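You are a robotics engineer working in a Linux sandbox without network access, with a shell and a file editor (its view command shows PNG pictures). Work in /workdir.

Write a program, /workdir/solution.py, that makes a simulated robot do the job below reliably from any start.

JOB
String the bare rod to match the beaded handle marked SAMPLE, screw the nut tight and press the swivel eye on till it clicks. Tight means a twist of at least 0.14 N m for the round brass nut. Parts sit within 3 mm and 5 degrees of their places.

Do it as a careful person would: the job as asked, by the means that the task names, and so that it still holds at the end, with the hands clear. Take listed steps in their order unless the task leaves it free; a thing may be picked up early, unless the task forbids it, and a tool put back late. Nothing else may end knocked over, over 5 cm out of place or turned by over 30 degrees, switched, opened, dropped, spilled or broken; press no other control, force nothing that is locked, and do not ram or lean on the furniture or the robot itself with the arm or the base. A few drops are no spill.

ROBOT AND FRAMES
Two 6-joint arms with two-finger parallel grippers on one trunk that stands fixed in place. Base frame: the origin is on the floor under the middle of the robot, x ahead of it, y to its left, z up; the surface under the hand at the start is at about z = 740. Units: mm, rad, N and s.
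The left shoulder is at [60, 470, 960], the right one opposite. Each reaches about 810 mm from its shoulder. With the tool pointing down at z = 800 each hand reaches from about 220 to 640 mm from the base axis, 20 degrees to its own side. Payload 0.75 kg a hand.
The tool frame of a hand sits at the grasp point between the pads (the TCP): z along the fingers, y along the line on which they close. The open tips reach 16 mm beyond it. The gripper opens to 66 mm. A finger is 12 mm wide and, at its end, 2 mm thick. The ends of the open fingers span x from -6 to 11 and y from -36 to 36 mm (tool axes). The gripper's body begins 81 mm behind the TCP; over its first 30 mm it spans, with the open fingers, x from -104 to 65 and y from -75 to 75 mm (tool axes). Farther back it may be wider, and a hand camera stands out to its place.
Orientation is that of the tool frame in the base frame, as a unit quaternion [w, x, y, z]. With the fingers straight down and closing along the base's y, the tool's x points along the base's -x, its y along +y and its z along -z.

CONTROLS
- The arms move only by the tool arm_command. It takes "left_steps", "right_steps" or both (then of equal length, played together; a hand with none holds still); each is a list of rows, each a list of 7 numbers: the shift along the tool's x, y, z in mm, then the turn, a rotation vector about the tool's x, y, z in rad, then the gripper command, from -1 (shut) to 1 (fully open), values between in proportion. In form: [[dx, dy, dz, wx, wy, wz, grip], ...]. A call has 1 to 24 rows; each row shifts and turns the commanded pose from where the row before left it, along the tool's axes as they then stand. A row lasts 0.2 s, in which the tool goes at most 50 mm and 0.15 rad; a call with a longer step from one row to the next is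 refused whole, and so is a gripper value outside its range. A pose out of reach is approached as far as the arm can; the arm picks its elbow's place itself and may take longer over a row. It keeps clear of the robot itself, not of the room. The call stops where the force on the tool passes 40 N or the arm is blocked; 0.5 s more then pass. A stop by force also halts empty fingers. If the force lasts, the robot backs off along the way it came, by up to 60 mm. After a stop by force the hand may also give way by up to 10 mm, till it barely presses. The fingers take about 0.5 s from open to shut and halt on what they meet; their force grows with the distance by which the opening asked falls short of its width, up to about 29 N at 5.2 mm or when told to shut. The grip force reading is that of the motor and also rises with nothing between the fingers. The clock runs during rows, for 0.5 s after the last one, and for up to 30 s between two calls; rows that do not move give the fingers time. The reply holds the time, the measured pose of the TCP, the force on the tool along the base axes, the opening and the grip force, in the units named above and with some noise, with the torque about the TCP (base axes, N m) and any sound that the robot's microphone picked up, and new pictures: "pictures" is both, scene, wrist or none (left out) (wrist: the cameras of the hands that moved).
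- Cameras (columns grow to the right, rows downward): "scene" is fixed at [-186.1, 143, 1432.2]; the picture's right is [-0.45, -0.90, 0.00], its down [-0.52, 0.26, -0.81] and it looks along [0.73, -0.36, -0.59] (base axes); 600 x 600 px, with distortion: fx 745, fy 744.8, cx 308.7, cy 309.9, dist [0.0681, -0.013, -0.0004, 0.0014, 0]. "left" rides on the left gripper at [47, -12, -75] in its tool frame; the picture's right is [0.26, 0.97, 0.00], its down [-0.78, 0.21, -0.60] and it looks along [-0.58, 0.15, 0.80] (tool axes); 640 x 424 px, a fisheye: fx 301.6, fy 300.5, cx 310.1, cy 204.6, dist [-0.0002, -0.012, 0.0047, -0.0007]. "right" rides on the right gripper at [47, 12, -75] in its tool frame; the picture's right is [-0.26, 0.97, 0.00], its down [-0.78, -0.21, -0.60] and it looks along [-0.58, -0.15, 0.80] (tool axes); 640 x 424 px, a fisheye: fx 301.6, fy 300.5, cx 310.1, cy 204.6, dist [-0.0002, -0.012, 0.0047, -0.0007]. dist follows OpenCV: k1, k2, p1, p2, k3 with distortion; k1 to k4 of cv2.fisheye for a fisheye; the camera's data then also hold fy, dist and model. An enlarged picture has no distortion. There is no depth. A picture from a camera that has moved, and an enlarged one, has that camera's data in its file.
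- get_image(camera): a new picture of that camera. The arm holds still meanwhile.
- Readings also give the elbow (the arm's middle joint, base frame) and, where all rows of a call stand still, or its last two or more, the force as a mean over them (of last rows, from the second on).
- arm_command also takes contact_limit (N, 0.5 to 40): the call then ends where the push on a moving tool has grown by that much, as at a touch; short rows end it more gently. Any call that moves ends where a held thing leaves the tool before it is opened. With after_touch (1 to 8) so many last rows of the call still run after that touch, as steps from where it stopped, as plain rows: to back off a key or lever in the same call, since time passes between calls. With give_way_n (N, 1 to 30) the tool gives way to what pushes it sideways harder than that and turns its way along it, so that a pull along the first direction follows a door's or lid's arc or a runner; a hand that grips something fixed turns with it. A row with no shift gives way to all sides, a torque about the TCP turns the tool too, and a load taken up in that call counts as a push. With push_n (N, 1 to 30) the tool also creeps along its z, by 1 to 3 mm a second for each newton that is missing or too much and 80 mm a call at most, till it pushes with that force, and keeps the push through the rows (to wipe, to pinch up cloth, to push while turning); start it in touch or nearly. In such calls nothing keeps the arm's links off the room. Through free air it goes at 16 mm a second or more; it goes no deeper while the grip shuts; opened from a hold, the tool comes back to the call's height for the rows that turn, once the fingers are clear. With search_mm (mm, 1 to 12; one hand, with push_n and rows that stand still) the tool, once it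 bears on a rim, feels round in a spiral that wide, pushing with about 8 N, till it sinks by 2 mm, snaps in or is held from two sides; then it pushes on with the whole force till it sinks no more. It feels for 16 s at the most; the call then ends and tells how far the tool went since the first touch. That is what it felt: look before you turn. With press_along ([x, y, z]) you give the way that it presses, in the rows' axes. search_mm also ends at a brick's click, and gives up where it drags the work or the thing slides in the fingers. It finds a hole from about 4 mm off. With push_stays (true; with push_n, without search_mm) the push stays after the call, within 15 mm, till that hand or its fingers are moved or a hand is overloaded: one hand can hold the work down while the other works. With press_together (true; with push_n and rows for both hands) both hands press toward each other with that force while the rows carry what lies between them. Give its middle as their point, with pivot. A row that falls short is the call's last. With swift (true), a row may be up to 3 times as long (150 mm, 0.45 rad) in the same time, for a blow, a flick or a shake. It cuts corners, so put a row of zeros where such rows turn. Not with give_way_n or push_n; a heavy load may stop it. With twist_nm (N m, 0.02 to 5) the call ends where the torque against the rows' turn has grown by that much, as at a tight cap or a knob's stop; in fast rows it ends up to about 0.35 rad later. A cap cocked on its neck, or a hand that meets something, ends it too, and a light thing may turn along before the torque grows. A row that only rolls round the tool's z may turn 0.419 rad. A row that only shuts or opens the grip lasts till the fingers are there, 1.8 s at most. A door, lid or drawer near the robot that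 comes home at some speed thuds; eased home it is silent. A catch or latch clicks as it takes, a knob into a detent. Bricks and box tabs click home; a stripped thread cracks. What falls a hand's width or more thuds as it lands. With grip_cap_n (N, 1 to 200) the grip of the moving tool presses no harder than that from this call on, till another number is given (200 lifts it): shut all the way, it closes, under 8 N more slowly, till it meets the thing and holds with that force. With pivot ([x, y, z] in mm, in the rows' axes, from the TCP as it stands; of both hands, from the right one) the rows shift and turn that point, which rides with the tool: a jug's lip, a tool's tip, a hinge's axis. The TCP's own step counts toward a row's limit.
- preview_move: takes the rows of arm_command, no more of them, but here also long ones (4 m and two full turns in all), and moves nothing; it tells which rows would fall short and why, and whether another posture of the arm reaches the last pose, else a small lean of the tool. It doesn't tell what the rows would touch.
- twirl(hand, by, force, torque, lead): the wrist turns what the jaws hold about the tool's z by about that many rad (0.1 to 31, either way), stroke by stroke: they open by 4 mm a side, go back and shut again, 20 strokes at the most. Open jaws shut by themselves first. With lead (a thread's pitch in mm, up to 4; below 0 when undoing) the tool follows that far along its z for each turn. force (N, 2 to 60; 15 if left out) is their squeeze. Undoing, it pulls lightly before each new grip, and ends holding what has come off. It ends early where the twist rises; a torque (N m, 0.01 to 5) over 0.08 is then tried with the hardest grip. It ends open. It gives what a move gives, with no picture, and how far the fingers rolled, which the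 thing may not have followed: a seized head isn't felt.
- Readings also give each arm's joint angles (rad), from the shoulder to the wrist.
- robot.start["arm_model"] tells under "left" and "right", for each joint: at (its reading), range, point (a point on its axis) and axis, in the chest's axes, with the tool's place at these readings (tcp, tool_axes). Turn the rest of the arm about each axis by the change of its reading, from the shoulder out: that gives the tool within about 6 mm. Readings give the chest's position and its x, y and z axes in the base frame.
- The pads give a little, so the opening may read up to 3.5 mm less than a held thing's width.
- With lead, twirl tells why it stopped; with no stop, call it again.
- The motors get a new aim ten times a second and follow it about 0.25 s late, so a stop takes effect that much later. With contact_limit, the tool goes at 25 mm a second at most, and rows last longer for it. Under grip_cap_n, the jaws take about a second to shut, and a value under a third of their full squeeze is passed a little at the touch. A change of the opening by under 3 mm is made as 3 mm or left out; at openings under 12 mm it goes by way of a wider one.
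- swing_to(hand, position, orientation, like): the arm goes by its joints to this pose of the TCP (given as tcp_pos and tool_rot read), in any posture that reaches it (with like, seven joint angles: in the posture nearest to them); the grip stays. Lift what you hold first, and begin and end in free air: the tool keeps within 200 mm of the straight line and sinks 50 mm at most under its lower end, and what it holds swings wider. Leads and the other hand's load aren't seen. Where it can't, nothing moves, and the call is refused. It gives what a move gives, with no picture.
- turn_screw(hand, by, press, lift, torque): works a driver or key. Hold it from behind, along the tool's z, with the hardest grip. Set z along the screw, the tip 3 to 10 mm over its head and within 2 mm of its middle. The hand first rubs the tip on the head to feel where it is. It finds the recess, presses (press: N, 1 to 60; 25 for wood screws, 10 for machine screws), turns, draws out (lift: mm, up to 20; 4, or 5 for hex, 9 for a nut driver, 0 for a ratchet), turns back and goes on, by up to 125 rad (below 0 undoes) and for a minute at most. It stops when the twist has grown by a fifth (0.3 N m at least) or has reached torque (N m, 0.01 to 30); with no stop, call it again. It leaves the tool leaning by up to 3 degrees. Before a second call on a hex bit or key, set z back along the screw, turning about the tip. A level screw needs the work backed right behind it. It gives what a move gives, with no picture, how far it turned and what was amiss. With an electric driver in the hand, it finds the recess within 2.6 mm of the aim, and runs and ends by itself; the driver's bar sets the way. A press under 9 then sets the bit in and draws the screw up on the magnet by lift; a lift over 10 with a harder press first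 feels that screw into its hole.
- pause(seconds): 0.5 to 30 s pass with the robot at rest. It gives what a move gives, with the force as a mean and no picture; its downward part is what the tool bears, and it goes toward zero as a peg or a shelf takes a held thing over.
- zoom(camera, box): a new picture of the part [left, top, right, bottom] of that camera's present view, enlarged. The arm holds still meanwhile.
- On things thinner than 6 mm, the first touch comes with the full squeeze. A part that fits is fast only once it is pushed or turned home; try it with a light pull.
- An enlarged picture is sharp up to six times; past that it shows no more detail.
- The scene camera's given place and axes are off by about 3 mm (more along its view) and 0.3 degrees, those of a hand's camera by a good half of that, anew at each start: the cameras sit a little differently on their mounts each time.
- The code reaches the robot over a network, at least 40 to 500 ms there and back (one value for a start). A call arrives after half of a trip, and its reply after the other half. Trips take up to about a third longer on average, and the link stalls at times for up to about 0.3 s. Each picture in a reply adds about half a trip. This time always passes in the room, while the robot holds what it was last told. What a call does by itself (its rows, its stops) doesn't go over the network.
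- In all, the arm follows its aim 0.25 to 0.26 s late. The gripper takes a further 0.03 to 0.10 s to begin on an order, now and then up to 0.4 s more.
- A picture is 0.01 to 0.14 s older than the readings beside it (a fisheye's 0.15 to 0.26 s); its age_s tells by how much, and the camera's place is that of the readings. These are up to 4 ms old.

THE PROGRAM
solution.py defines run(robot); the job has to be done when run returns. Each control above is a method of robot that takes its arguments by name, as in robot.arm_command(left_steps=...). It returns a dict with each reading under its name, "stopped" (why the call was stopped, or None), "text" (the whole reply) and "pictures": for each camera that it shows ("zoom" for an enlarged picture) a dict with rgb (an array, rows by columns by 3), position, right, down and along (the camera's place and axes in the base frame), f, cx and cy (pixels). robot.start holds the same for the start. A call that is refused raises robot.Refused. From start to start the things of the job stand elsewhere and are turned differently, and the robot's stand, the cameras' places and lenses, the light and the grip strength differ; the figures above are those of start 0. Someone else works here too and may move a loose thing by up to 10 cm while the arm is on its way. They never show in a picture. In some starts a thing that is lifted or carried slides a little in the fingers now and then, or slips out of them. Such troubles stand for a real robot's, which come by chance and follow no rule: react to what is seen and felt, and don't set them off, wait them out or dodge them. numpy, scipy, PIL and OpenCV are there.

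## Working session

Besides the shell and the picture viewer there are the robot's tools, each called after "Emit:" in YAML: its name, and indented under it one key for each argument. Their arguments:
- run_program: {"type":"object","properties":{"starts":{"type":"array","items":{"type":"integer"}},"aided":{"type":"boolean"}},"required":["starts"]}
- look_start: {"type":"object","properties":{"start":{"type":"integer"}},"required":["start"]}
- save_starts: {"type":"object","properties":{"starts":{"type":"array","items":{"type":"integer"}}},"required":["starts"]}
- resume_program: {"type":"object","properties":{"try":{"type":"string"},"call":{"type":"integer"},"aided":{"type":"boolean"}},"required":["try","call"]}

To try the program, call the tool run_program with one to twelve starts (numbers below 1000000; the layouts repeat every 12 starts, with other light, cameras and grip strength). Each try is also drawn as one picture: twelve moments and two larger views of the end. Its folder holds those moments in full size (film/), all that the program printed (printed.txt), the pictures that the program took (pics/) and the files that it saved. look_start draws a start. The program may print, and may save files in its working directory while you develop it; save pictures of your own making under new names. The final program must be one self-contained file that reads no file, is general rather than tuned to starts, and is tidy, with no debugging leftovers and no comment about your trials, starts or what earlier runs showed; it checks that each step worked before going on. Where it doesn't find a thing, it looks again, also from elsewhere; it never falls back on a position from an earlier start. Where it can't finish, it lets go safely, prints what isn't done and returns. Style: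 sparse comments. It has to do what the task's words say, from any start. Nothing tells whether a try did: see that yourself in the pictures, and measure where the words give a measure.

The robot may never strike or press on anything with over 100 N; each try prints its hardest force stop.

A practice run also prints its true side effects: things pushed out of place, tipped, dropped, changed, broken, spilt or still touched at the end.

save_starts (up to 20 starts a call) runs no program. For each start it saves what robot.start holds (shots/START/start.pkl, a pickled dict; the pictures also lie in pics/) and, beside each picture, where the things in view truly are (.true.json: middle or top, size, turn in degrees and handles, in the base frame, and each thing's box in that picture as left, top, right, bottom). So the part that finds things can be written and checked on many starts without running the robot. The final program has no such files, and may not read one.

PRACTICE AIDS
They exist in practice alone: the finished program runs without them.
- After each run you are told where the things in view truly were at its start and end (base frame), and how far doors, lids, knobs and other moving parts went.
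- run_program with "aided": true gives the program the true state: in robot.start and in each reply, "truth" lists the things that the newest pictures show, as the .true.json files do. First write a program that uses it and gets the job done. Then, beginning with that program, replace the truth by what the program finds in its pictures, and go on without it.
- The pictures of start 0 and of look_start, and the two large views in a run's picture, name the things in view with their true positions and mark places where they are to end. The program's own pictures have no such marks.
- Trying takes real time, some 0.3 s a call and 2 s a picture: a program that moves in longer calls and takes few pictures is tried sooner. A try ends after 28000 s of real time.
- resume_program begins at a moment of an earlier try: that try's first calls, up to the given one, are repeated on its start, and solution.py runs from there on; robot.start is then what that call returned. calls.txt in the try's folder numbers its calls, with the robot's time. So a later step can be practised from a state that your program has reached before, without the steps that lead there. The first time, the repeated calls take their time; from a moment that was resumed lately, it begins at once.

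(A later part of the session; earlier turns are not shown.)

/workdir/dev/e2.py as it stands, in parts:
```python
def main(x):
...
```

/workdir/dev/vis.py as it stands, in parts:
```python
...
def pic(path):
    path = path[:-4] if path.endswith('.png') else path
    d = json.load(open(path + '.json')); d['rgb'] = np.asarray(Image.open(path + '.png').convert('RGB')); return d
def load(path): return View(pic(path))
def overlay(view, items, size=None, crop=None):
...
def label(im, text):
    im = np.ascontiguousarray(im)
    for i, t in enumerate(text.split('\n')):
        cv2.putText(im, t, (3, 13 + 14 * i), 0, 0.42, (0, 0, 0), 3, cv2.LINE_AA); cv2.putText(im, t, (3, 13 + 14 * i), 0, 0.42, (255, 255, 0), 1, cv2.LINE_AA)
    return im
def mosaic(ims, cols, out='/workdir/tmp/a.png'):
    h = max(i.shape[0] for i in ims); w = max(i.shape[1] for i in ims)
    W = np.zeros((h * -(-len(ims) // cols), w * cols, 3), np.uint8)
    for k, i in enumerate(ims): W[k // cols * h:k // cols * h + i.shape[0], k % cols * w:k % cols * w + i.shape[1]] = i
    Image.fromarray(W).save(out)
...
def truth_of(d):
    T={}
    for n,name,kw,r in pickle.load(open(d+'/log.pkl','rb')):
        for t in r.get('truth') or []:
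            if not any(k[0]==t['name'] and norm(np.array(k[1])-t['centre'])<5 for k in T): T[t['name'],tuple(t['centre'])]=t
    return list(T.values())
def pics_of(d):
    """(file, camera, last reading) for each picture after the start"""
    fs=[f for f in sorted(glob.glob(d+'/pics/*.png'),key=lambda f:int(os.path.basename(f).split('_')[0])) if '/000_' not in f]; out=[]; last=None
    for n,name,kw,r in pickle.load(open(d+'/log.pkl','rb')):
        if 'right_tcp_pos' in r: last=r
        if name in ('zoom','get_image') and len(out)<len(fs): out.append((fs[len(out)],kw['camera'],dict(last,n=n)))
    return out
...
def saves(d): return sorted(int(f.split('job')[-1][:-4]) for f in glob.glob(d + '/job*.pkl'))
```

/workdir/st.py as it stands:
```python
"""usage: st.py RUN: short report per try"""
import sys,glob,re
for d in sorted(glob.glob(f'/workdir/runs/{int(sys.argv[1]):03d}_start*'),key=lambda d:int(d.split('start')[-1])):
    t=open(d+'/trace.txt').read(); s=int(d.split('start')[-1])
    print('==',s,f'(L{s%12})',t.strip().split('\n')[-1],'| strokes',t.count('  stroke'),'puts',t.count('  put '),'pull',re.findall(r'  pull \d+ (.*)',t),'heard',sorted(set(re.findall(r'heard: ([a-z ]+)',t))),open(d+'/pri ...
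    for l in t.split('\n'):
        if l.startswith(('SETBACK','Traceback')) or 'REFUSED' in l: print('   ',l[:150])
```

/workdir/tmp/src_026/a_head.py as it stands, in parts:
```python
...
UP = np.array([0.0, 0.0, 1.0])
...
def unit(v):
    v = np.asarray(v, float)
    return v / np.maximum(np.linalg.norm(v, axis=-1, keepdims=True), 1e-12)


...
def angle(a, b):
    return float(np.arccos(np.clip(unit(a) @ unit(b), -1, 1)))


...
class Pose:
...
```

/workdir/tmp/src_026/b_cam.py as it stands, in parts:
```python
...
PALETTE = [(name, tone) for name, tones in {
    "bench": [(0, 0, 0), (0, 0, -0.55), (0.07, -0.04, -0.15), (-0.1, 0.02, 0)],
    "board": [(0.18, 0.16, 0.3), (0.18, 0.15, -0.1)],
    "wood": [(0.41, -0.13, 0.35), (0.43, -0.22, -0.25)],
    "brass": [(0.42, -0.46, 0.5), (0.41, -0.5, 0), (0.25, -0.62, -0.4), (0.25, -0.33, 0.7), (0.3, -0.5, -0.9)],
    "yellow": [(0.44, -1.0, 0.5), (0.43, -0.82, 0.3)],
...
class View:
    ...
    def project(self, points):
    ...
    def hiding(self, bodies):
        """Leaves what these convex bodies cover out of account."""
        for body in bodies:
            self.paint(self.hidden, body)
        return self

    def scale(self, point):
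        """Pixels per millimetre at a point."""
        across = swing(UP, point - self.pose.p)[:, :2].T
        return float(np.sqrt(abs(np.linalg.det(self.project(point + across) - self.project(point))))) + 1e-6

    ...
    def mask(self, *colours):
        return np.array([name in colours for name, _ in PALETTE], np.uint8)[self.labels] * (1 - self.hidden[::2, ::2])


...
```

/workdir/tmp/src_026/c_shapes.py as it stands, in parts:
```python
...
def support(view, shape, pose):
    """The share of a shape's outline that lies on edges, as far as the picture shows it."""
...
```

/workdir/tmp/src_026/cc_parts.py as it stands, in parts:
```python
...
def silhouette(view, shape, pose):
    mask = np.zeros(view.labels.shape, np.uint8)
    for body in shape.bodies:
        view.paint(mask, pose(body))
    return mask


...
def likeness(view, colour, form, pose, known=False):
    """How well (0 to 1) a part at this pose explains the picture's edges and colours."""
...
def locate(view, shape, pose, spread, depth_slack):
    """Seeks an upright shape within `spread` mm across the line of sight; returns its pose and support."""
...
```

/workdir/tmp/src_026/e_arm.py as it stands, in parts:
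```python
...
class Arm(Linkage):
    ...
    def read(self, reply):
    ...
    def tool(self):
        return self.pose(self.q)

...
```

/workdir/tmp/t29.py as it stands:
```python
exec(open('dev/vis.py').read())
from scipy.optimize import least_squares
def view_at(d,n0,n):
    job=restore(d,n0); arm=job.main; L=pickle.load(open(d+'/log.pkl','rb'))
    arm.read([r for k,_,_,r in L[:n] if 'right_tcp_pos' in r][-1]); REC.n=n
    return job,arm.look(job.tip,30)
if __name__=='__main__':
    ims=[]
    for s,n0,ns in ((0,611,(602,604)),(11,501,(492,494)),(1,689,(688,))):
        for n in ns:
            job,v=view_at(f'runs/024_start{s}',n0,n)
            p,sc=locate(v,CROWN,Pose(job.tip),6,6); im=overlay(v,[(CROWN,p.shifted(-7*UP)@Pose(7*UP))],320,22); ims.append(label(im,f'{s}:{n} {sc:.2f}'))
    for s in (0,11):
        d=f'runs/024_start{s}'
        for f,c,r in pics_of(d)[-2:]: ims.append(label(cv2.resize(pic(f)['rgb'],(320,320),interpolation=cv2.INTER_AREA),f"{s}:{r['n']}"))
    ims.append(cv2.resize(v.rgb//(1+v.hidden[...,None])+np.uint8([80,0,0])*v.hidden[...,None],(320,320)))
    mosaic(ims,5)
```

Emit:
run_program:
  starts: [2,5,6,7,9,10]
  aided: true

```text
start 2: the program ran to its end; ended at 961 s after 555 calls; force stops 0; side effects: none; picture: runs/026_start2/film.png
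truly, at the start (base frame, mm): brass end cup middle [343.0, 77.0, 746.0], turned 125.0 degrees; brown bead middle [280.0, -179.0, 749.0], turned -138.0 degrees; cream spacer middle [599.0, -13.0, 752.0], turned 162.0 degrees; black bead middle [342.0, -168.0, 749.0], turned -20.0 degrees; teal spacer middle [553.0, -36.0, 750.0], turned 98.0 degrees; long red bead middle [477.0, -74.0, 755.0], turned -153.0 degrees; teal spacer middle [649.0, -118.0, 744.0], turned 97.0 degrees; black bead middle [730.0, -302.0, 749.0], turned 12.0 degrees; cream spacer middle [391.0, -213.0, 744.0], turned 14.0 degrees; brown bead middle [402.0, 155.0, 749.0], turned 11.0 degrees; brass end cup middle [456.0, -440.0, 754.0], turned 89.0 degrees; round brass nut middle [600.0, -165.0, 744.0], turned -104.0 degrees; swivel eye middle [466.0, -219.0, 749.0], turned 165.0 degrees; bare handle rod middle [465.0, -170.0, 860.0], turned -90.0 degrees; yellow bead middle [486.0, 7.0, 757.0], turned 83.0 degrees; letter e type block middle [445.0, 243.0, 764.0], turned -90.0 degrees
truly, at the end (base frame, mm): brass end cup middle [465.0, -170.0, 801.0], turned 90.0 degrees; brown bead middle [465.0, -170.0, 816.0], turned 162.0 degrees; cream spacer middle [465.0, -171.0, 919.0], turned 132.0 degrees; black bead middle [465.0, -171.0, 842.0], turned -33.0 degrees; teal spacer middle [465.0, -170.0, 855.0], turned -108.0 degrees; long red bead middle [465.0, -171.0, 874.0], turned -6.0 degrees; teal spacer middle [465.0, -170.0, 893.0], turned 62.0 degrees; black bead middle [465.0, -171.0, 906.0], turned 41.0 degrees; cream spacer middle [464.0, -170.0, 829.0], turned 137.0 degrees; brown bead middle [465.0, -171.0, 932.0], turned -59.0 degrees; brass end cup middle [465.0, -171.0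, 947.0], turned 116.0 degrees; round brass nut middle [465.0, -170.0, 957.0], turned -159.0 degrees; swivel eye middle [465.0, -170.0, 983.0], turned 165.0 degrees; blue clamp frame middle [415.0, 550.0, 756.0], turned -90.0 degrees; frame rest middle [415.0, 550.0, 747.0], turned -90.0 degrees; type holder middle [553.0, 550.0, 758.0], turned -90.0 degrees

start 5: the program ran to its end; ended at 810 s after 495 calls; force stops 0; side effects: none; picture: runs/026_start5/film.png
truly, at the start (base frame, mm): brass end cup middle [550.0, -27.0, 754.0], turned -159.0 degrees; brown bead middle [573.0, -237.0, 749.0], turned 175.0 degrees; cream spacer middle [572.0, -333.0, 744.0], turned -179.0 degrees; black bead middle [682.0, -195.0, 749.0], turned 81.0 degrees; teal spacer middle [294.0, -384.0, 744.0], turned -86.0 degrees; long red bead middle [308.0, -491.0, 755.0], turned 32.0 degrees; teal spacer middle [458.0, -52.0, 752.0], turned -109.0 degrees; black bead middle [570.0, -600.0, 753.0], turned 32.0 degrees; cream spacer middle [663.0, -459.0, 744.0], turned -44.0 degrees; brown bead middle [349.0, -194.0, 749.0], turned -149.0 degrees; brass end cup middle [451.0, -570.0, 754.0], turned 94.0 degrees; round brass nut middle [403.0, -328.0, 744.0], turned -80.0 degrees; swivel eye middle [361.0, 23.0, 746.0], turned -96.0 degrees; letter e type block middle [445.0, 143.0, 764.0], turned -90.0 degrees; letter m type block middle [445.0, 195.0, 764.0], turned -90.0 degrees; letter d type block middle [505.0, 143.0, 764.0], turned -90.0 degrees
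truly, at the end (base frame, mm): brass end cup middle [465.0, -270.0, 801.0], turned -136.0 degrees; brown bead middle [465.0, -270.0, 932.0], turned 72.0 degrees; cream spacer middle [465.0, -270.0, 829.0], turned 166.0 degrees; black bead middle [465.0, -270.0, 906.0], turned 104.0 degrees; teal spacer middle [465.0, -270.0, 855.0], turned -163.0 degrees; long red bead middle [465.0, -270.0, 874.0], turned -15.0 degrees; teal spacer middle [465.0, -270.0, 893.0], turned -128.0 degrees; black bead middle [465.0, -270.0, 842.0], turned 90.0 degrees; cream spacer middle [465.0, -270.0, 919.0], turned -61.0 degrees; brown bead middle [465.0, -269.0, 816.0], turned -160.0 degrees; brass end cup middle [465.0, -269.0, 947.0], turned 124.0 degrees; round brass nut middle [465.0, -270.0, 957.0], turned -88.0 degrees; swivel eye middle [465.0, -270.0, 983.0], turned -175.0 degrees; blue clamp frame middle [415.0, 450.0, 756.0], turned -90.0 degrees; frame rest middle [415.0, 450.0, 747.0], turned -90.0 degrees; pink spacer middle [507.0, -506.0, 752.0], turned 94.0 degrees

start 6: the program ran to its end; ended at 1039 s after 575 calls; force stops 0; side effects: none; picture: runs/026_start6/film.png
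truly, at the start (base frame, mm): brass end cup middle [578.0, 161.0, 754.0], turned -4.0 degrees; brown bead middle [517.0, -210.0, 757.0], turned 16.0 degrees; cream spacer middle [549.0, -139.0, 744.0], turned -34.0 degrees; black bead middle [284.0, 132.0, 749.0], turned -126.0 degrees; teal spacer middle [486.0, -375.0, 752.0], turned -96.0 degrees; long red bead middle [334.0, 42.0, 755.0], turned 11.0 degrees; teal spacer middle [499.0, 233.0, 750.0], turned -101.0 degrees; black bead middle [628.0, -290.0, 749.0], turned 110.0 degrees; cream spacer middle [589.0, -61.0, 744.0], turned 162.0 degrees; brown bead middle [482.0, -151.0, 749.0], turned 176.0 degrees; brass end cup middle [398.0, -344.0, 754.0], turned 85.0 degrees; round brass nut middle [393.0, -102.0, 744.0], turned 109.0 degrees; swivel eye middle [312.0, -18.0, 746.0], turned -152.0 degrees; bare handle rod middle [465.0, -70.0, 860.0], turned -90.0 degrees; letter e type block middle [445.0, 343.0, 764.0], turned -90.0 degrees; yellow bead middle [460.0, 84.0, 757.0], turned 79.0 degrees
truly, at the end (base frame, mm): brass end cup middle [465.0, -70.0, 801.0], turned 173.0 degrees; brown bead middle [465.0, -70.0, 816.0], turned 77.0 degrees; cream spacer middle [465.0, -70.0, 829.0], turned -45.0 degrees; black bead middle [465.0, -70.0, 906.0], turned -174.0 degrees; teal spacer middle [465.0, -70.0, 855.0], turned 67.0 degrees; long red bead middle [465.0, -70.0, 874.0], turned 2.0 degrees; teal spacer middle [465.0, -70.0, 893.0], turned -20.0 degrees; black bead middle [465.0, -70.0, 842.0], turned 151.0 degrees; cream spacer middle [465.0, -70.0, 919.0], turned 174.0 degrees; brown bead middle [465.0, -71.0, 932.0], turned 158.0 degrees; brass end cup middle [465.0, -71.0, 947.0],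 turned -130.0 degrees; round brass nut middle [465.0, -70.0, 957.0], turned -157.0 degrees; swivel eye middle [465.0, -70.0, 983.0], turned 99.0 degrees; blue clamp frame middle [415.0, 650.0, 756.0], turned -90.0 degrees; frame rest middle [415.0, 650.0, 747.0], turned -90.0 degrees; letter a type block middle [445.0, 447.0, 764.0], turned -90.0 degrees

start 7: the program ran to its end; ended at 928 s after 522 calls; force stops 0; side effects: none; picture: runs/026_start7/film.png
truly, at the start (base frame, mm): brass end cup middle [379.0, 47.0, 746.0], turned -176.0 degrees; brown bead middle [526.0, -205.0, 749.0], turned 107.0 degrees; cream spacer middle [614.0, -424.0, 744.0], turned 14.0 degrees; black bead middle [573.0, -173.0, 753.0], turned 59.0 degrees; teal spacer middle [424.0, -370.0, 744.0], turned 9.0 degrees; long red bead middle [550.0, -345.0, 755.0], turned 116.0 degrees; teal spacer middle [606.0, -244.0, 744.0], turned -177.0 degrees; black bead middle [544.0, -280.0, 749.0], turned 106.0 degrees; cream spacer middle [357.0, -276.0, 744.0], turned -104.0 degrees; brown bead middle [644.0, -113.0, 749.0], turned -6.0 degrees; brass end cup middle [409.0, -583.0, 754.0], turned 93.0 degrees; round brass nut middle [482.0, -366.0, 744.0], turned 152.0 degrees; swivel eye middle [548.0, 76.0, 746.0], turned 158.0 degrees; bare handle rod middle [465.0, -270.0, 860.0], turned -90.0 degrees; yellow bead middle [455.0, -135.0, 757.0], turned 90.0 degrees; letter e type block middle [445.0, 143.0, 764.0], turned -90.0 degrees
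truly, at the end (base frame, mm): brass end cup middle [465.0, -270.0, 801.0], turned 179.0 degrees; brown bead middle [465.0, -271.0, 816.0], turned -14.0 degrees; cream spacer middle [465.0, -270.0, 919.0], turned 92.0 degrees; black bead middle [466.0, -270.0, 906.0], turned -123.0 degrees; teal spacer middle [466.0, -270.0, 855.0], turned 79.0 degrees; long red bead middle [465.0, -270.0, 874.0], turned -167.0 degrees; teal spacer middle [465.0, -270.0, 893.0], turned 125.0 degrees; black bead middle [465.0, -270.0, 842.0], turned 18.0 degrees; cream spacer middle [465.0, -270.0, 829.0], turned -111.0 degrees; brown bead middle [465.0, -270.0, 932.0], turned -51.0 degrees; brass end cup middle [465.0, -270.0, 947.0], turned 116.0 degrees; round brass nut middle [465.0, -270.0, 957.0], turned -102.0 degrees; swivel eye middle [465.0, -270.0, 983.0], turned 50.0 degrees; blue clamp frame middle [415.0, 450.0, 756.0], turned -90.0 degrees; pink spacer middle [466.0, -520.0, 752.0], turned 93.0 degrees; bead board middle [466.0, -520.0, 744.0], turned -87.0 degrees

start 9: the program ran to its end; ended at 893 s after 548 calls; force stops 0; side effects: none; picture: runs/026_start9/film.png
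truly, at the start (base frame, mm): brass end cup middle [596.0, 126.0, 746.0], turned 145.0 degrees; brown bead middle [318.0, -259.0, 749.0], turned -100.0 degrees; cream spacer middle [510.0, -231.0, 749.0], turned -89.0 degrees; black bead middle [364.0, -233.0, 749.0], turned -98.0 degrees; long red bead middle [540.0, -10.0, 763.0], turned -174.0 degrees; teal spacer middle [341.0, 81.0, 744.0], turned -129.0 degrees; cream spacer middle [342.0, -172.0, 744.0], turned -20.0 degrees; brown bead middle [691.0, -173.0, 749.0], turned -82.0 degrees; brass end cup middle [461.0, -475.0, 754.0], turned 91.0 degrees; round brass nut middle [318.0, -420.0, 744.0], turned 136.0 degrees; swivel eye middle [601.0, -177.0, 746.0], turned -2.0 degrees; bare handle rod middle [465.0, -220.0, 860.0], turned -90.0 degrees; finished sample handle middle [650.0, -305.0, 875.0], turned -90.0 degrees; letter e type block middle [445.0, 193.0, 764.0], turned -90.0 degrees; yellow bead middle [462.0, -76.0, 757.0], turned 89.0 degrees; letter m type block middle [445.0, 245.0, 764.0], turned -90.0 degrees
truly, at the end (base frame, mm): brass end cup middle [465.0, -220.0, 801.0], turned 81.0 degrees; brown bead middle [465.0, -220.0, 816.0], turned -169.0 degrees; cream spacer middle [464.0, -220.0, 919.0], turned -80.0 degrees; black bead middle [464.0, -220.0, 842.0], turned -38.0 degrees; teal spacer middle [465.0, -220.0, 855.0], turned -59.0 degrees; long red bead middle [465.0, -220.0, 874.0], turned -158.0 degrees; teal spacer middle [465.0, -220.0, 893.0], turned -180.0 degrees; black bead middle [465.0, -220.0, 906.0], turned -21.0 degrees; cream spacer middle [465.0, -220.0, 829.0], turned 30.0 degrees; brown bead middle [465.0, -220.0, 932.0], turned -132.0 degrees; brass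 end cup middle [465.0, -220.0, 947.0], turned 125.0 degrees; round brass nut middle [465.0, -220.0, 957.0], turned -141.0 degrees; swivel eye middle [465.0, -220.0, 983.0], turned 40.0 degrees; blue clamp frame middle [415.0, 500.0, 756.0], turned -90.0 degrees; frame rest middle [415.0, 500.0, 747.0], turned -90.0 degrees; type holder middle [553.0, 500.0, 758.0], turned -90.0 degrees

start 10: the program ran to its end; ended at 920 s after 536 calls; force stops 0; side effects: none; picture: runs/026_start10/film.png
truly, at the start (base frame, mm): brass end cup middle [254.0, -28.0, 746.0], turned 43.0 degrees; brown bead middle [718.0, -404.0, 749.0], turned 34.0 degrees; cream spacer middle [358.0, -109.0, 744.0], turned -9.0 degrees; black bead middle [420.0, 173.0, 749.0], turned 163.0 degrees; teal spacer middle [399.0, -509.0, 744.0], turned 104.0 degrees; long red bead middle [547.0, -133.0, 755.0], turned 91.0 degrees; teal spacer middle [361.0, -191.0, 744.0], turned 179.0 degrees; black bead middle [595.0, -263.0, 749.0], turned 139.0 degrees; cream spacer middle [427.0, -243.0, 752.0], turned 26.0 degrees; brown bead middle [358.0, 94.0, 749.0], turned 152.0 degrees; brass end cup middle [349.0, -361.0, 754.0], turned 86.0 degrees; round brass nut middle [375.0, -37.0, 744.0], turned -125.0 degrees; swivel eye middle [650.0, -91.0, 746.0], turned 175.0 degrees; bare handle rod middle [465.0, -170.0, 860.0], turned -90.0 degrees; letter e type block middle [445.0, 243.0, 764.0], turned -90.0 degrees; pink spacer middle [412.0, -305.0, 752.0], turned 86.0 degrees
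truly, at the end (base frame, mm): brass end cup middle [465.0, -170.0, 801.0], turned -162.0 degrees; brown bead middle [465.0, -170.0, 932.0], turned 87.0 degrees; cream spacer middle [465.0, -169.0, 919.0], turned -79.0 degrees; black bead middle [465.0, -170.0, 906.0], turned 100.0 degrees; teal spacer middle [465.0, -170.0, 855.0], turned 53.0 degrees; long red bead middle [465.0, -170.0, 874.0], turned -56.0 degrees; teal spacer middle [465.0, -170.0, 893.0], turned 140.0 degrees; black bead middle [465.0, -170.0, 842.0], turned -113.0 degrees; cream spacer middle [465.0, -170.0, 829.0], turned -110.0 degrees; brown bead middle [465.0, -170.0, 816.0], turned 152.0 degrees; brass end cup middle [465.0, -170.0, 947.0], turned 4.0 degrees; round brass nut middle [465.0, -170.0, 957.0], turned 153.0 degrees; swivel eye middle [465.0, -170.0, 983.0], turned -167.0 degrees; blue clamp frame middle [415.0, 550.0, 756.0], turned -90.0 degrees; frame rest middle [415.0, 550.0, 747.0], turned -90.0 degrees; type holder middle [553.0, 550.0, 758.0], turned -90.0 degrees
```

```bash
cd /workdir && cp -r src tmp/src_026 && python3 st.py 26
```

```text
== 2 (L2) real 1208.8 cpu 197.98 | strokes 10 puts 1 pull ['91.05 97.68'] heard ['snap', 'thud'] 
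    SETBACK 164 the teal spacer is not seen in the hand
    SETBACK 322 the cream spacer did not go onto the rod
== 5 (L5) real 1066.66 cpu 146.61 | strokes 10 puts 0 pull ['99.01 93.57'] heard ['snap', 'thud'] 
== 6 (L6) real 1128.1 cpu 118.81 | strokes 10 puts 2 pull ['98.17 98.59'] heard ['snap', 'thud'] 
== 7 (L7) real 1040.93 cpu 145.94 | strokes 10 puts 1 pull ['99.21 96.78'] heard ['snap', 'thud'] 
    SETBACK 449 the right arm was stopped: stopped in row 7 (right hand): the held thing left the tool; the commanded pose is now the measured one
== 9 (L9) real 1089.82 cpu 157.83 | strokes 10 puts 1 pull ['90.06 96.44'] heard ['snap', 'thud'] 
    SETBACK 213 the red bead is not where it was
    SETBACK 504 the rod's tip is not seen
== 10 (L10) real 1082.26 cpu 105.42 | strokes 10 puts 1 pull ['94.06 87.53'] heard ['snap', 'thud'] 
```

View /workdir/runs/026_start10/film.png

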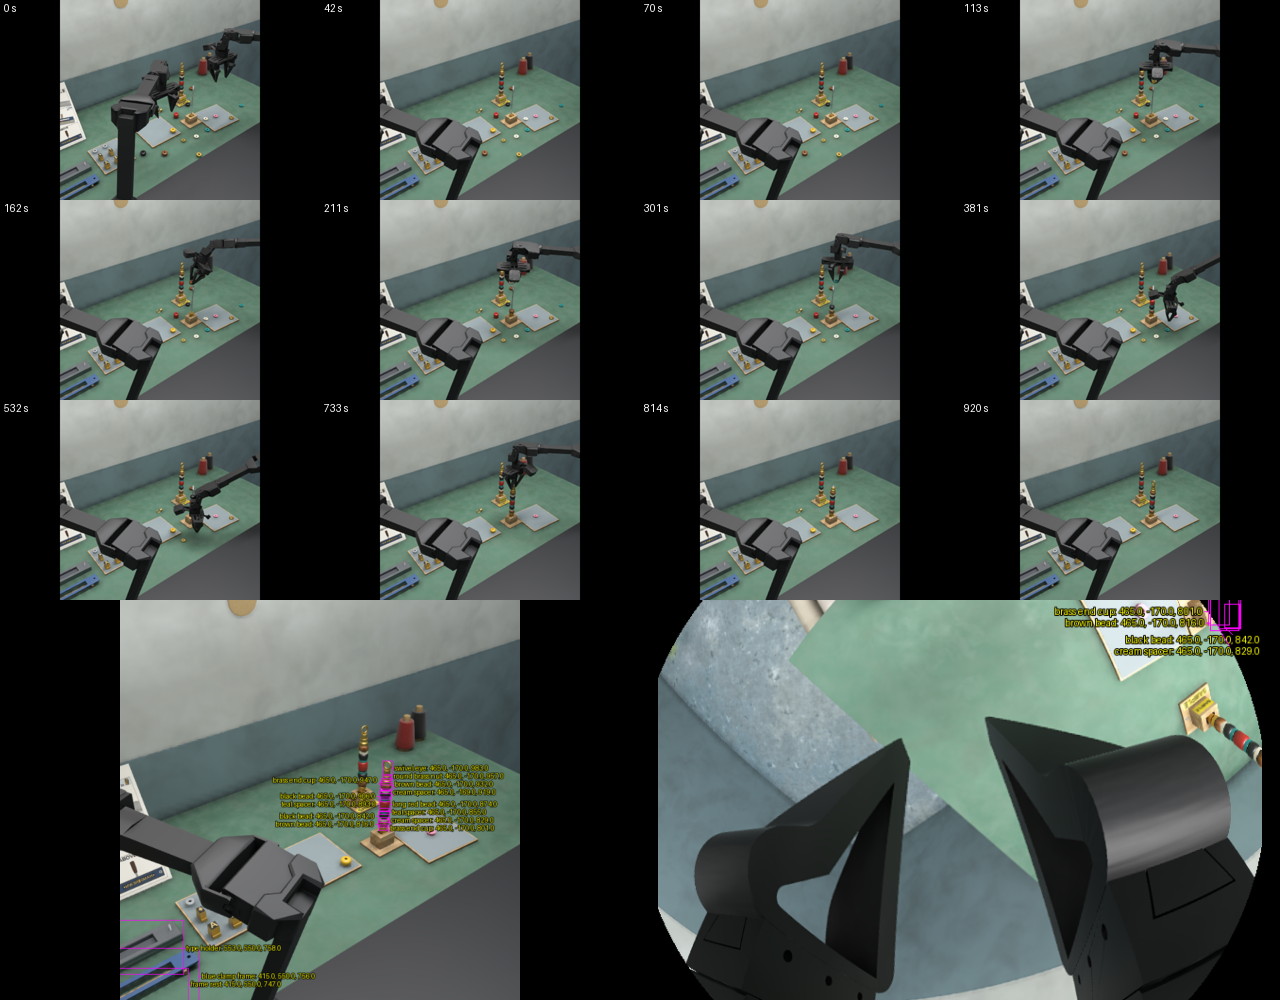

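```bash
cd /workdir && for s in 2 9 5; do sed -n '/  ring/,$p' runs/026_start$s/trace.txt | cut -c1-150; done; python3 - <<'E'
exec(open('dev/vis.py').read())
ims=[]
for s in (2,9,5):
    for f,c,r in pics_of(f'runs/026_start{s}')[-2:]: ims.append(label(cv2.resize(pic(f)['rgb'],(400,400),interpolation=cv2.INTER_AREA),f"{s}:{r['n']}"))
mosaic([ims[i] for i in (0,2,4,1,3,5)],3)
E
```

```text
  ring 535 4.6
  press 537 6 [0.8 1.  1.9] [-2.03 -1.56  7.58] 4.6
  press 538 9 [10.   6.3  9.7] [-2.56 -1.66  6.71] 4.8
  press 539 12 [0.4 0.1 6.6] [-2.83 -1.86  6.59] 4.8
  press 540 15 [ 4.1  3.3 11.7] [-2.72 -1.92  6.49] 4.8
  press 541 18 [ 1.2  1.3 13.9] [-2.95 -2.06  6.33] 4.8
  press 542 21 [-3.5 -2.6 14.4] [-3.16 -2.34  6.1 ] 4.6
  # 543 arm_command heard: snap
  press 543 24 [ 6.2  4.7 21.2] [-3.01 -2.33  5.25] 4.8
   settle [-1.85 -1.67 -3.74] [ -7.7  -5.4 -12.2]
   settle [-1.46 -1.44 -2.8 ] [-4.3 -3.7 -9.3]
   settle [-0.71 -0.02  2.33] [-2.3 -2.1 -9. ]
  lift [-0.66 -0.03  6.82] [-2.3 -2.1 -9. ]
  pull 551 91.05 97.68
real 1208.8 cpu 197.98
  ring 526 4.8
  press 528 6 [9.9 5.9 7.4] [-0.72 -0.63  6.46] 4.8
  press 529 9 [4.8 3.9 6.3] [-0.93 -0.63  6.37] 4.8
  press 530 12 [1.1 0.1 6.6] [-1.02 -0.71  6.29] 4.8
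  press 531 15 [-0.5 -0.8  7.1] [-1.8  -1.22  5.95] 4.8
  press 532 18 [-2.3 -1.   9.6] [-2.13 -1.62  5.82] 4.8
  press 533 21 [ 3.9  3.1 18.7] [-2.11 -1.73  5.74] 4.8
  press 534 24 [ 5.6  3.4 21.8] [-1.74 -1.93  5.54] 4.8
  press 535 27 [-4.  -3.4 17.1] [-2.41 -2.39  5.44] 4.8
  # 536 arm_command heard: snap
  press 536 30 [ 3.5  2.2 22.7] [-2.31 -2.67  5.26] 4.8
   settle [-0.42 -1.17 -1.83] [ 1.2  1.1 -1.1]
   settle [ 0.08 -1.07  1.63] [ 0.1 -0.3 -8.5]
   settle [ 0.19 -0.93  1.25] [1.1 0.4 5. ]
  lift [ 0.22 -0.94  5.74] [1.1 0.4 5. ]
  pull 544 90.06 96.44
real 1089.82 cpu 157.83
  ring 475 4.6
  press 477 6 [7.1 4.1 6.4] [-0.4  -0.86  7.48] 4.6
  press 478 9 [9.4 5.1 9.1] [-0.56 -1.05  7.46] 4.6
  press 479 12 [1.3 1.7 7.9] [-1.15 -1.43  6.68] 4.8
  press 480 15 [-3.4 -1.   6.4] [-1.75 -1.72  6.63] 4.8
  press 481 18 [ 2.9  2.  14.4] [-1.49 -1.61  6.51] 4.8
  press 482 21 [ 1.7  0.5 16.5] [-1.53 -1.62  6.4 ] 4.8
  press 483 24 [ 4.5  2.6 21.1] [-1.26 -1.81  6.2 ] 4.8
  # 484 arm_command heard: snap
  press 484 27 [-0.7 -0.5 19.6] [-1.39 -1.9   5.3 ] 4.8
   settle [-0.38 -0.6  -1.54] [-2.  -1.8 -2.3]
   settle [-0.21 -0.51  0.94] [-2.1 -1.  -6.5]
  lift [-0.17 -0.49  5.43] [-2.1 -1.  -6.5]
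  pull 491 99.01 93.57
real 1066.66 cpu 146.61
```

View /workdir/tmp/a.png

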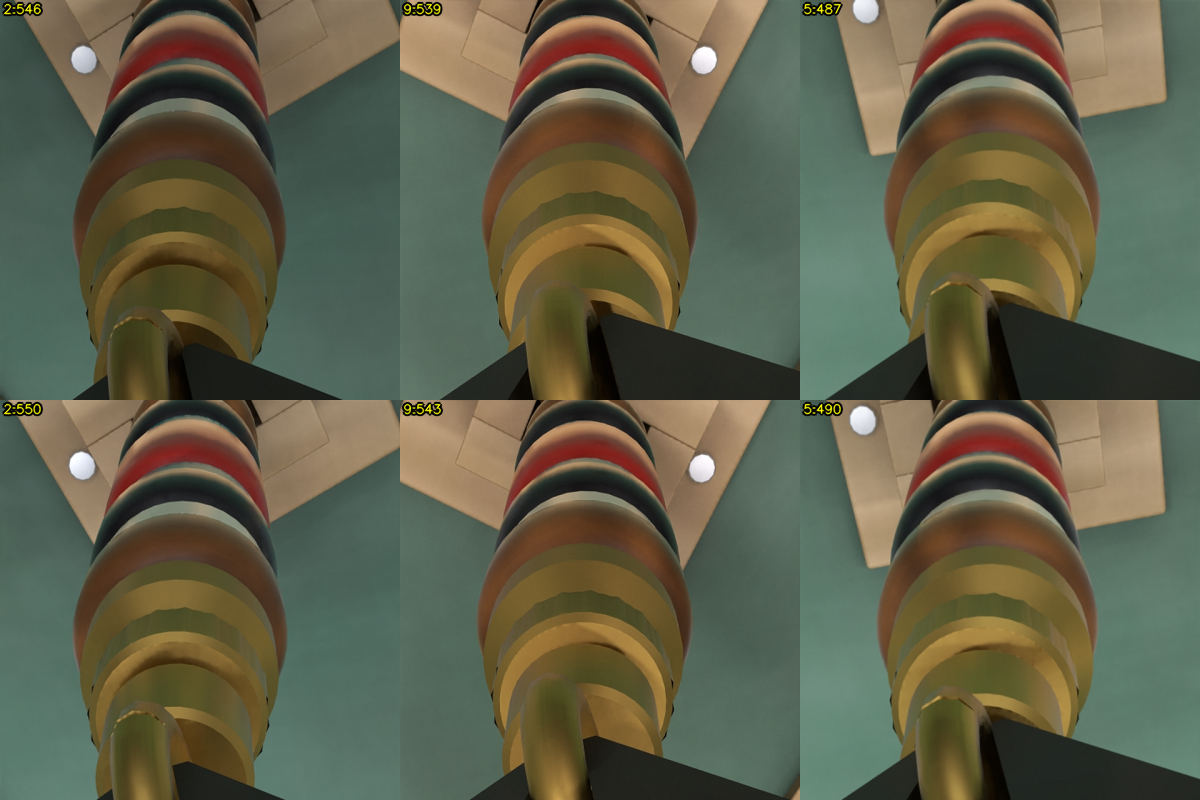

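```bash
cd /workdir && cat > tmp/t31.py <<'E'
exec(open('tmp/t29.py').read().split("if __name__")[0])
def track(before, after, point, size, k):
    """Finds a patch of one picture in another, enlarged k times; returns the likeness and the shift (mm)."""
    half, pixel = np.round(np.multiply(size, before.scale(point) / 2)).astype(int), before.project(point)
    patch = cv2.getRectSubPix(before.rgb, (2 * half + 1).tolist(), pixel.tolist())
    _, score, _, corner = cv2.minMaxLoc(cv2.matchTemplate(cv2.resize(after.rgb, None, fx=k, fy=k), patch, cv2.TM_CCOEFF_NORMED))
    return score, (corner + half - pixel) / before.scale(point)
for d in ['024_start0','024_start11']+[f'026_start{s}' for s in (2,5,6,7,9,10)]:
    d='runs/'+d; ns=[r['n'] for f,c,r in pics_of(d)[-2:]]
    (j,a),(j2,b)=(view_at(d,saves(d)[-1],n) for n in ns); tool=j.main.tool
    cup,rim=tool([(12,2,45),(12.3,2,16)])
    k=max(np.arange(.97,1.09,.01),key=lambda k:track(a,b,cup,(30,12),k)[0])
    A,B=track(a,b,cup,(30,12),k),track(a,b,rim,(12,3),k)
    print(d,round(k,2),A,B,B[1]-A[1])
E
python3 tmp/t31.py; grep -B12 -A6 "SETBACK 164" runs/026_start2/trace.txt | cut -c1-170; grep -B8 "SETBACK 322" runs/026_start2/trace.txt | cut -c1-170;  grep -B6 -A6 "SETBACK 504" runs/026_start9/trace.txt | cut -c1-170
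```

```text
runs/024_start0 1.03 (0.9803071618080139, array([ 0.66, -0.74])) (0.8485265374183655, array([ 0.38, -0.93])) [-0.28 -0.2 ]
runs/024_start11 1.03 (0.9944489598274231, array([1.02, 1.12])) (0.9605548977851868, array([0.82, 0.82])) [-0.19 -0.31]
runs/026_start2 1.0 (0.9799320101737976, array([0.05, 0.06])) (0.8366341590881348, array([ 0.14, -0.32])) [ 0.09 -0.38]
runs/026_start5 0.99 (0.9820477366447449, array([-0.69,  1.35])) (0.9594058394432068, array([-0.86,  1.06])) [-0.16 -0.29]
runs/026_start6 0.99 (0.9898282885551453, array([ 0.24, -0.42])) (0.9827157855033875, array([ 0.34, -0.3 ])) [0.1  0.12]
runs/026_start7 0.99 (0.993575394153595, array([-0.45,  1.45])) (0.9846010804176331, array([-0.47,  1.22])) [-0.02 -0.24]
runs/026_start9 1.01 (0.9453101754188538, array([-0.3 ,  0.16])) (0.8637486696243286, array([-0.29, -0.18])) [ 0.01 -0.34]
runs/026_start10 0.97 (0.9272857904434204, array([-0.66,  0.93])) (0.9357542395591736, array([-0.53,  1.03])) [0.13 0.1 ]
  inspect 152 teal spacer 0.85 [552.17 -36.71 749.11] [-0.2  -0.14  0.07] 34.27
   calib [ 1.01  0.82 -0.84 -5.21  5.86 -0.27] [5.05 4.4  0.38] [552.24 -36.67 749.17] raised 298
  grasp right 3.24 34.0 [ 0.76  1.3   0.59 -0.14  0.93 -1.18] lean 0.35 0.0
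  inspect 154 teal spacer 0.9 [552.45 -36.52 749.47] [0.21 0.15 0.29] 34.54
   calib [ 1.01  0.84 -0.85 -5.21  5.85 -0.24] [5.   4.35 0.43] [552.41 -36.53 749.45] raised 196
   settle [0.08 0.8  0.11] [-11.9  -9.9   2.5]
   settle [-0.21  0.5  -0.27] [-11.7 -10.2   2.6]
  closed 158 23.7
  load 160 0.93 23.7 [ 2.89 -0.13 14.07] [ 0.51 -0.13 -0.11] 1.65 [ 0.5   0.01 -0.87]
  lookout [-24.   0.  22.] [-24.   0.  12.] 7.1 7.53
  mount (np.float64(-0.5673098474966358), (np.float64(-0.9323697839825162), 70))
  load 163 0.24 23.1 [ 2.88 -0.   14.1 ] [-0.01  0.12  0.03] 0.75 [ 0.49  0.02 -0.87]
SETBACK 164 the teal spacer is not seen in the hand
  put [ 316.75 -104.29  755.59] [0.74 0.83 1.67 0.85 0.7  1.1 ]
== fetch teal spacer [312.34 -95.53 745.59] 0.9 call 170 t 366.8
  grasp right 0.0 41.0 [ 0.98  0.85  1.47  0.    0.82 -0.06] lean 0.0 0.0
  note 172 teal spacer [313. -96. 744.] 0.79;
  inspect 172 teal spacer 0.81 [312.85 -96.29 744.3 ] [ 0.51 -0.76 -1.28] 0.39
   calib [ 1.01  0.84 -0.85 -5.21  5.87 -0.24] [5.05 4.38 0.43] [312.86 -96.32 744.3 ] raised 0
  tip 315 0.83 [ 463.53 -168.77  971.99] [0.2  0.14 0.46] [-0.   -0.01  1.  ]
   calib [ 1.13  0.71 -0.83 -5.44  5.96 -0.42] [ 5.27  4.45 -0.03] [ 463.51 -168.72  971.77] [ 463.52 -168.69  971.84]
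  load 317 0.73 23.1 [ 5.67 -0.18 14.44] [-0.05 -0.1  -0.03] 0.05 [-0.69  0.   -0.73]
  tip 317 0.83 [ 463.51 -168.88  971.66] [-0.01 -0.19 -0.18] [-0. -0.  1.]
   calib [ 1.14  0.72 -0.84 -5.44  5.97 -0.41] [ 5.27  4.45 -0.03] [ 463.51 -168.79  971.73] [ 463.52 -168.83  971.65]
   settle [0.03 0.47 1.17] [1.3 0.3 3.7]
  down 320 2 [2.34 0.94 2.9 ] [1.3 0.  5. ]
  down 321 8 [4.11 2.58 9.01] [-0.7  0.1  9.2]
SETBACK 322 the cream spacer did not go onto the rod
  mount (np.float64(0.24283225506915201), (np.float64(1.8930004414380925), 7.0))
  load 501 0.75 14.8 [ 2.71  0.25 11.02] [0.22 0.01 0.06] 0.2 [-0.98  0.   -0.19]
  tip 501 0.45 [ 456.28 -210.69  971.67] [-3.18 -2.34 -0.37] [0. 0. 1.]
   calib [-0.74  0.15 -0.27  5.2   4.7  -1.36] [7.28 2.46 0.31] [ 456.9  -210.76  971.89] [ 456.73 -210.8   971.85]
  load 503 0.78 14.8 [ 2.74  0.41 11.01] [ 0.04  0.15 -0.  ] 0.11 [-0.98  0.01 -0.19]
  tip 503 0.34 [ 458.18 -210.73  971.07] [ 1.45  0.07 -0.77] [-0.01  0.    1.  ]
SETBACK 504 the rod's tip is not seen
  lookout [ 0.  0. 22.] [ 0.  0. 12.] 19.84 9.84
  mount (np.float64(0.24811771700817276), (np.float64(-0.7261620694448836), 7.0))
  load 510 0.67 14.8 [ 2.71  0.44 11.01] [-0.04  0.03 -0.01] 0.28 [-0.98  0.01 -0.19]
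  tip 510 0.51 [ 459.83 -208.41  969.06] [ 3.1   2.39 -2.79] [ 0.01 -0.    1.  ]
   calib [-0.67  0.2  -0.45  5.13  4.88 -1.42] [7.16 2.18 0.14] [ 459.46 -208.53  969.99] [ 459.63 -208.34  969.42]
  load 512 0.68 14.8 [ 2.69  0.44 11.11] [-0.01  0.01  0.1 ] 0.04 [-0.98  0.01 -0.19]
```

```bash
cd /workdir && grep -A16 "SETBACK 504" runs/026_start9/trace.txt | tail -10 | cut -c1-170; cat > tmp/t30.py <<'E'
exec(open('tmp/t29.py').read().split("if __name__")[0])
ims=[]
for s,n0,n in ((2,164,163),(2,322,317),(9,504,501),(9,504,503),(9,504,510),(9,504,512)):
    job,v=view_at(f'runs/026_start{s}',n0,n); arm=job.main
    p=arm.tool@arm.load.pose
    print(support(v,arm.load.shape,p), likeness(v,arm.load.colour,arm.load.form,p))
    if n==163: ins=silhouette(v,arm.load.shape,p)>0; print({c:round(float(v.mask(c)[ins].mean()),2) for c in set(n for n,_ in PALETTE)})
    v.hiding(arm.burden)
    t,sc=locate(v,job.top,Pose(job.tip),6,9)
    ims.append(label(overlay(v,[(job.top,t),(arm.load.shape,p)],400),f'{s}:{n} {sc:.2f}'))
mosaic(ims,3)
E
python3 tmp/t30.py
```

```text
  tip 512 0.63 [ 459.42 -208.08  969.85] [-0.21  0.26  0.43] [0.01 0.01 1.  ]
   calib [-0.67  0.2  -0.45  5.13  4.88 -1.39] [7.17 2.16 0.14] [ 459.47 -208.3   969.89] [ 459.55 -208.23  969.88]
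   settle [-0.1   0.14  0.39] [0.  0.8 2.3]
  down 515 2 [-0.25 -1.06 -0.9 ] [-0.4  1.5  2. ]
  down 516 7.0 [ 0.22 -0.77  1.2 ] [-2.7 -0.9  5.6]
  spot 519 brass eye 0.86 0.89 [ 0.25 -1.23  0.86] [0.01 0.   1.  ]
  spot 522 brass eye 0.9 0.93 [-0.24 -0.02  1.89] [0. 0. 1.]
  spot 524 brass eye 0.89 0.92 [-0.19  0.31  0.41] [0. 0. 1.]
   settle [ 0.15  0.37 -0.49] [10.8  7.4  2.7]
  ring 526 4.8
0.8410708355909778 0.20279367624488326
{'teal': 0.12, 'pink': 0.0, 'wood': 0.04, 'yellow': 0.0, 'red': 0.0, 'brass': 0.0, 'cream': 0.34, 'bench': 0.05, 'black': 0.0, 'brown': 0.0, 'board': 0.37}
0.881417227812778 0.7315814747582864
0.7217164008567504 0.6897804501188392
0.8187925132767062 0.7839962888229302
0.7471350041494489 0.6349272440170655
0.7556504461947469 0.6647546782371074
```

View /workdir/tmp/a.png

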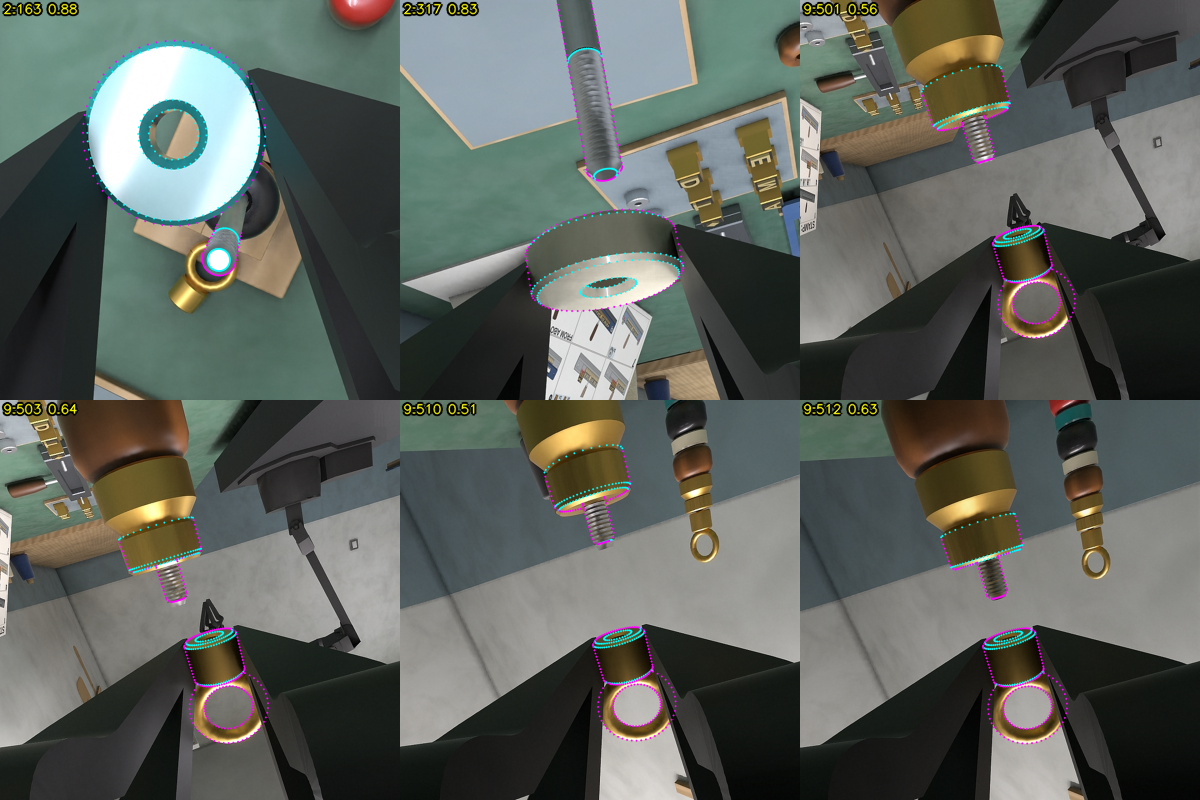

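```bash
cd /workdir && cat > tmp/t32.py <<'E'
exec(open('dev/vis.py').read())
rows=[]
for d in sorted(glob.glob('runs/02[46]_start*')):
    T=[t for t in truth_of(d) if t['name'] in('teal spacer',) and t['centre'][2]<760 and min(t.get('tilt',0),180-t.get('tilt',0))<3]
    for f,c,r in pics_of(d):
        j=json.load(open(f[:-4]+'.json')); 
        for t in T:
            p=np.array(t['centre']); ray=unit(np.array(j['position'])-p)
            if angle(-ray,j['along'])<np.arctan(300/j['f']) and angle(ray,UP)<0.3:
                v=load(f); px=v.project(p); s=v.scale(p); im=cv2.getRectSubPix(v.rgb,(int(70*s),)*2,px.tolist())
                rows.append((angle(ray,UP),d[5:],r['n'],c,ray,cv2.resize(im,(120,120))))
rows.sort(key=lambda r:r[0]); print(len(rows))
mosaic([label(r[5],f"{r[1][9:]}:{r[2]}{r[3][0]}\n{r[4][0]:.2f} {r[4][1]:.2f}") for r in rows[:40]],10)
E
python3 tmp/t32.py
```

```text
41
```

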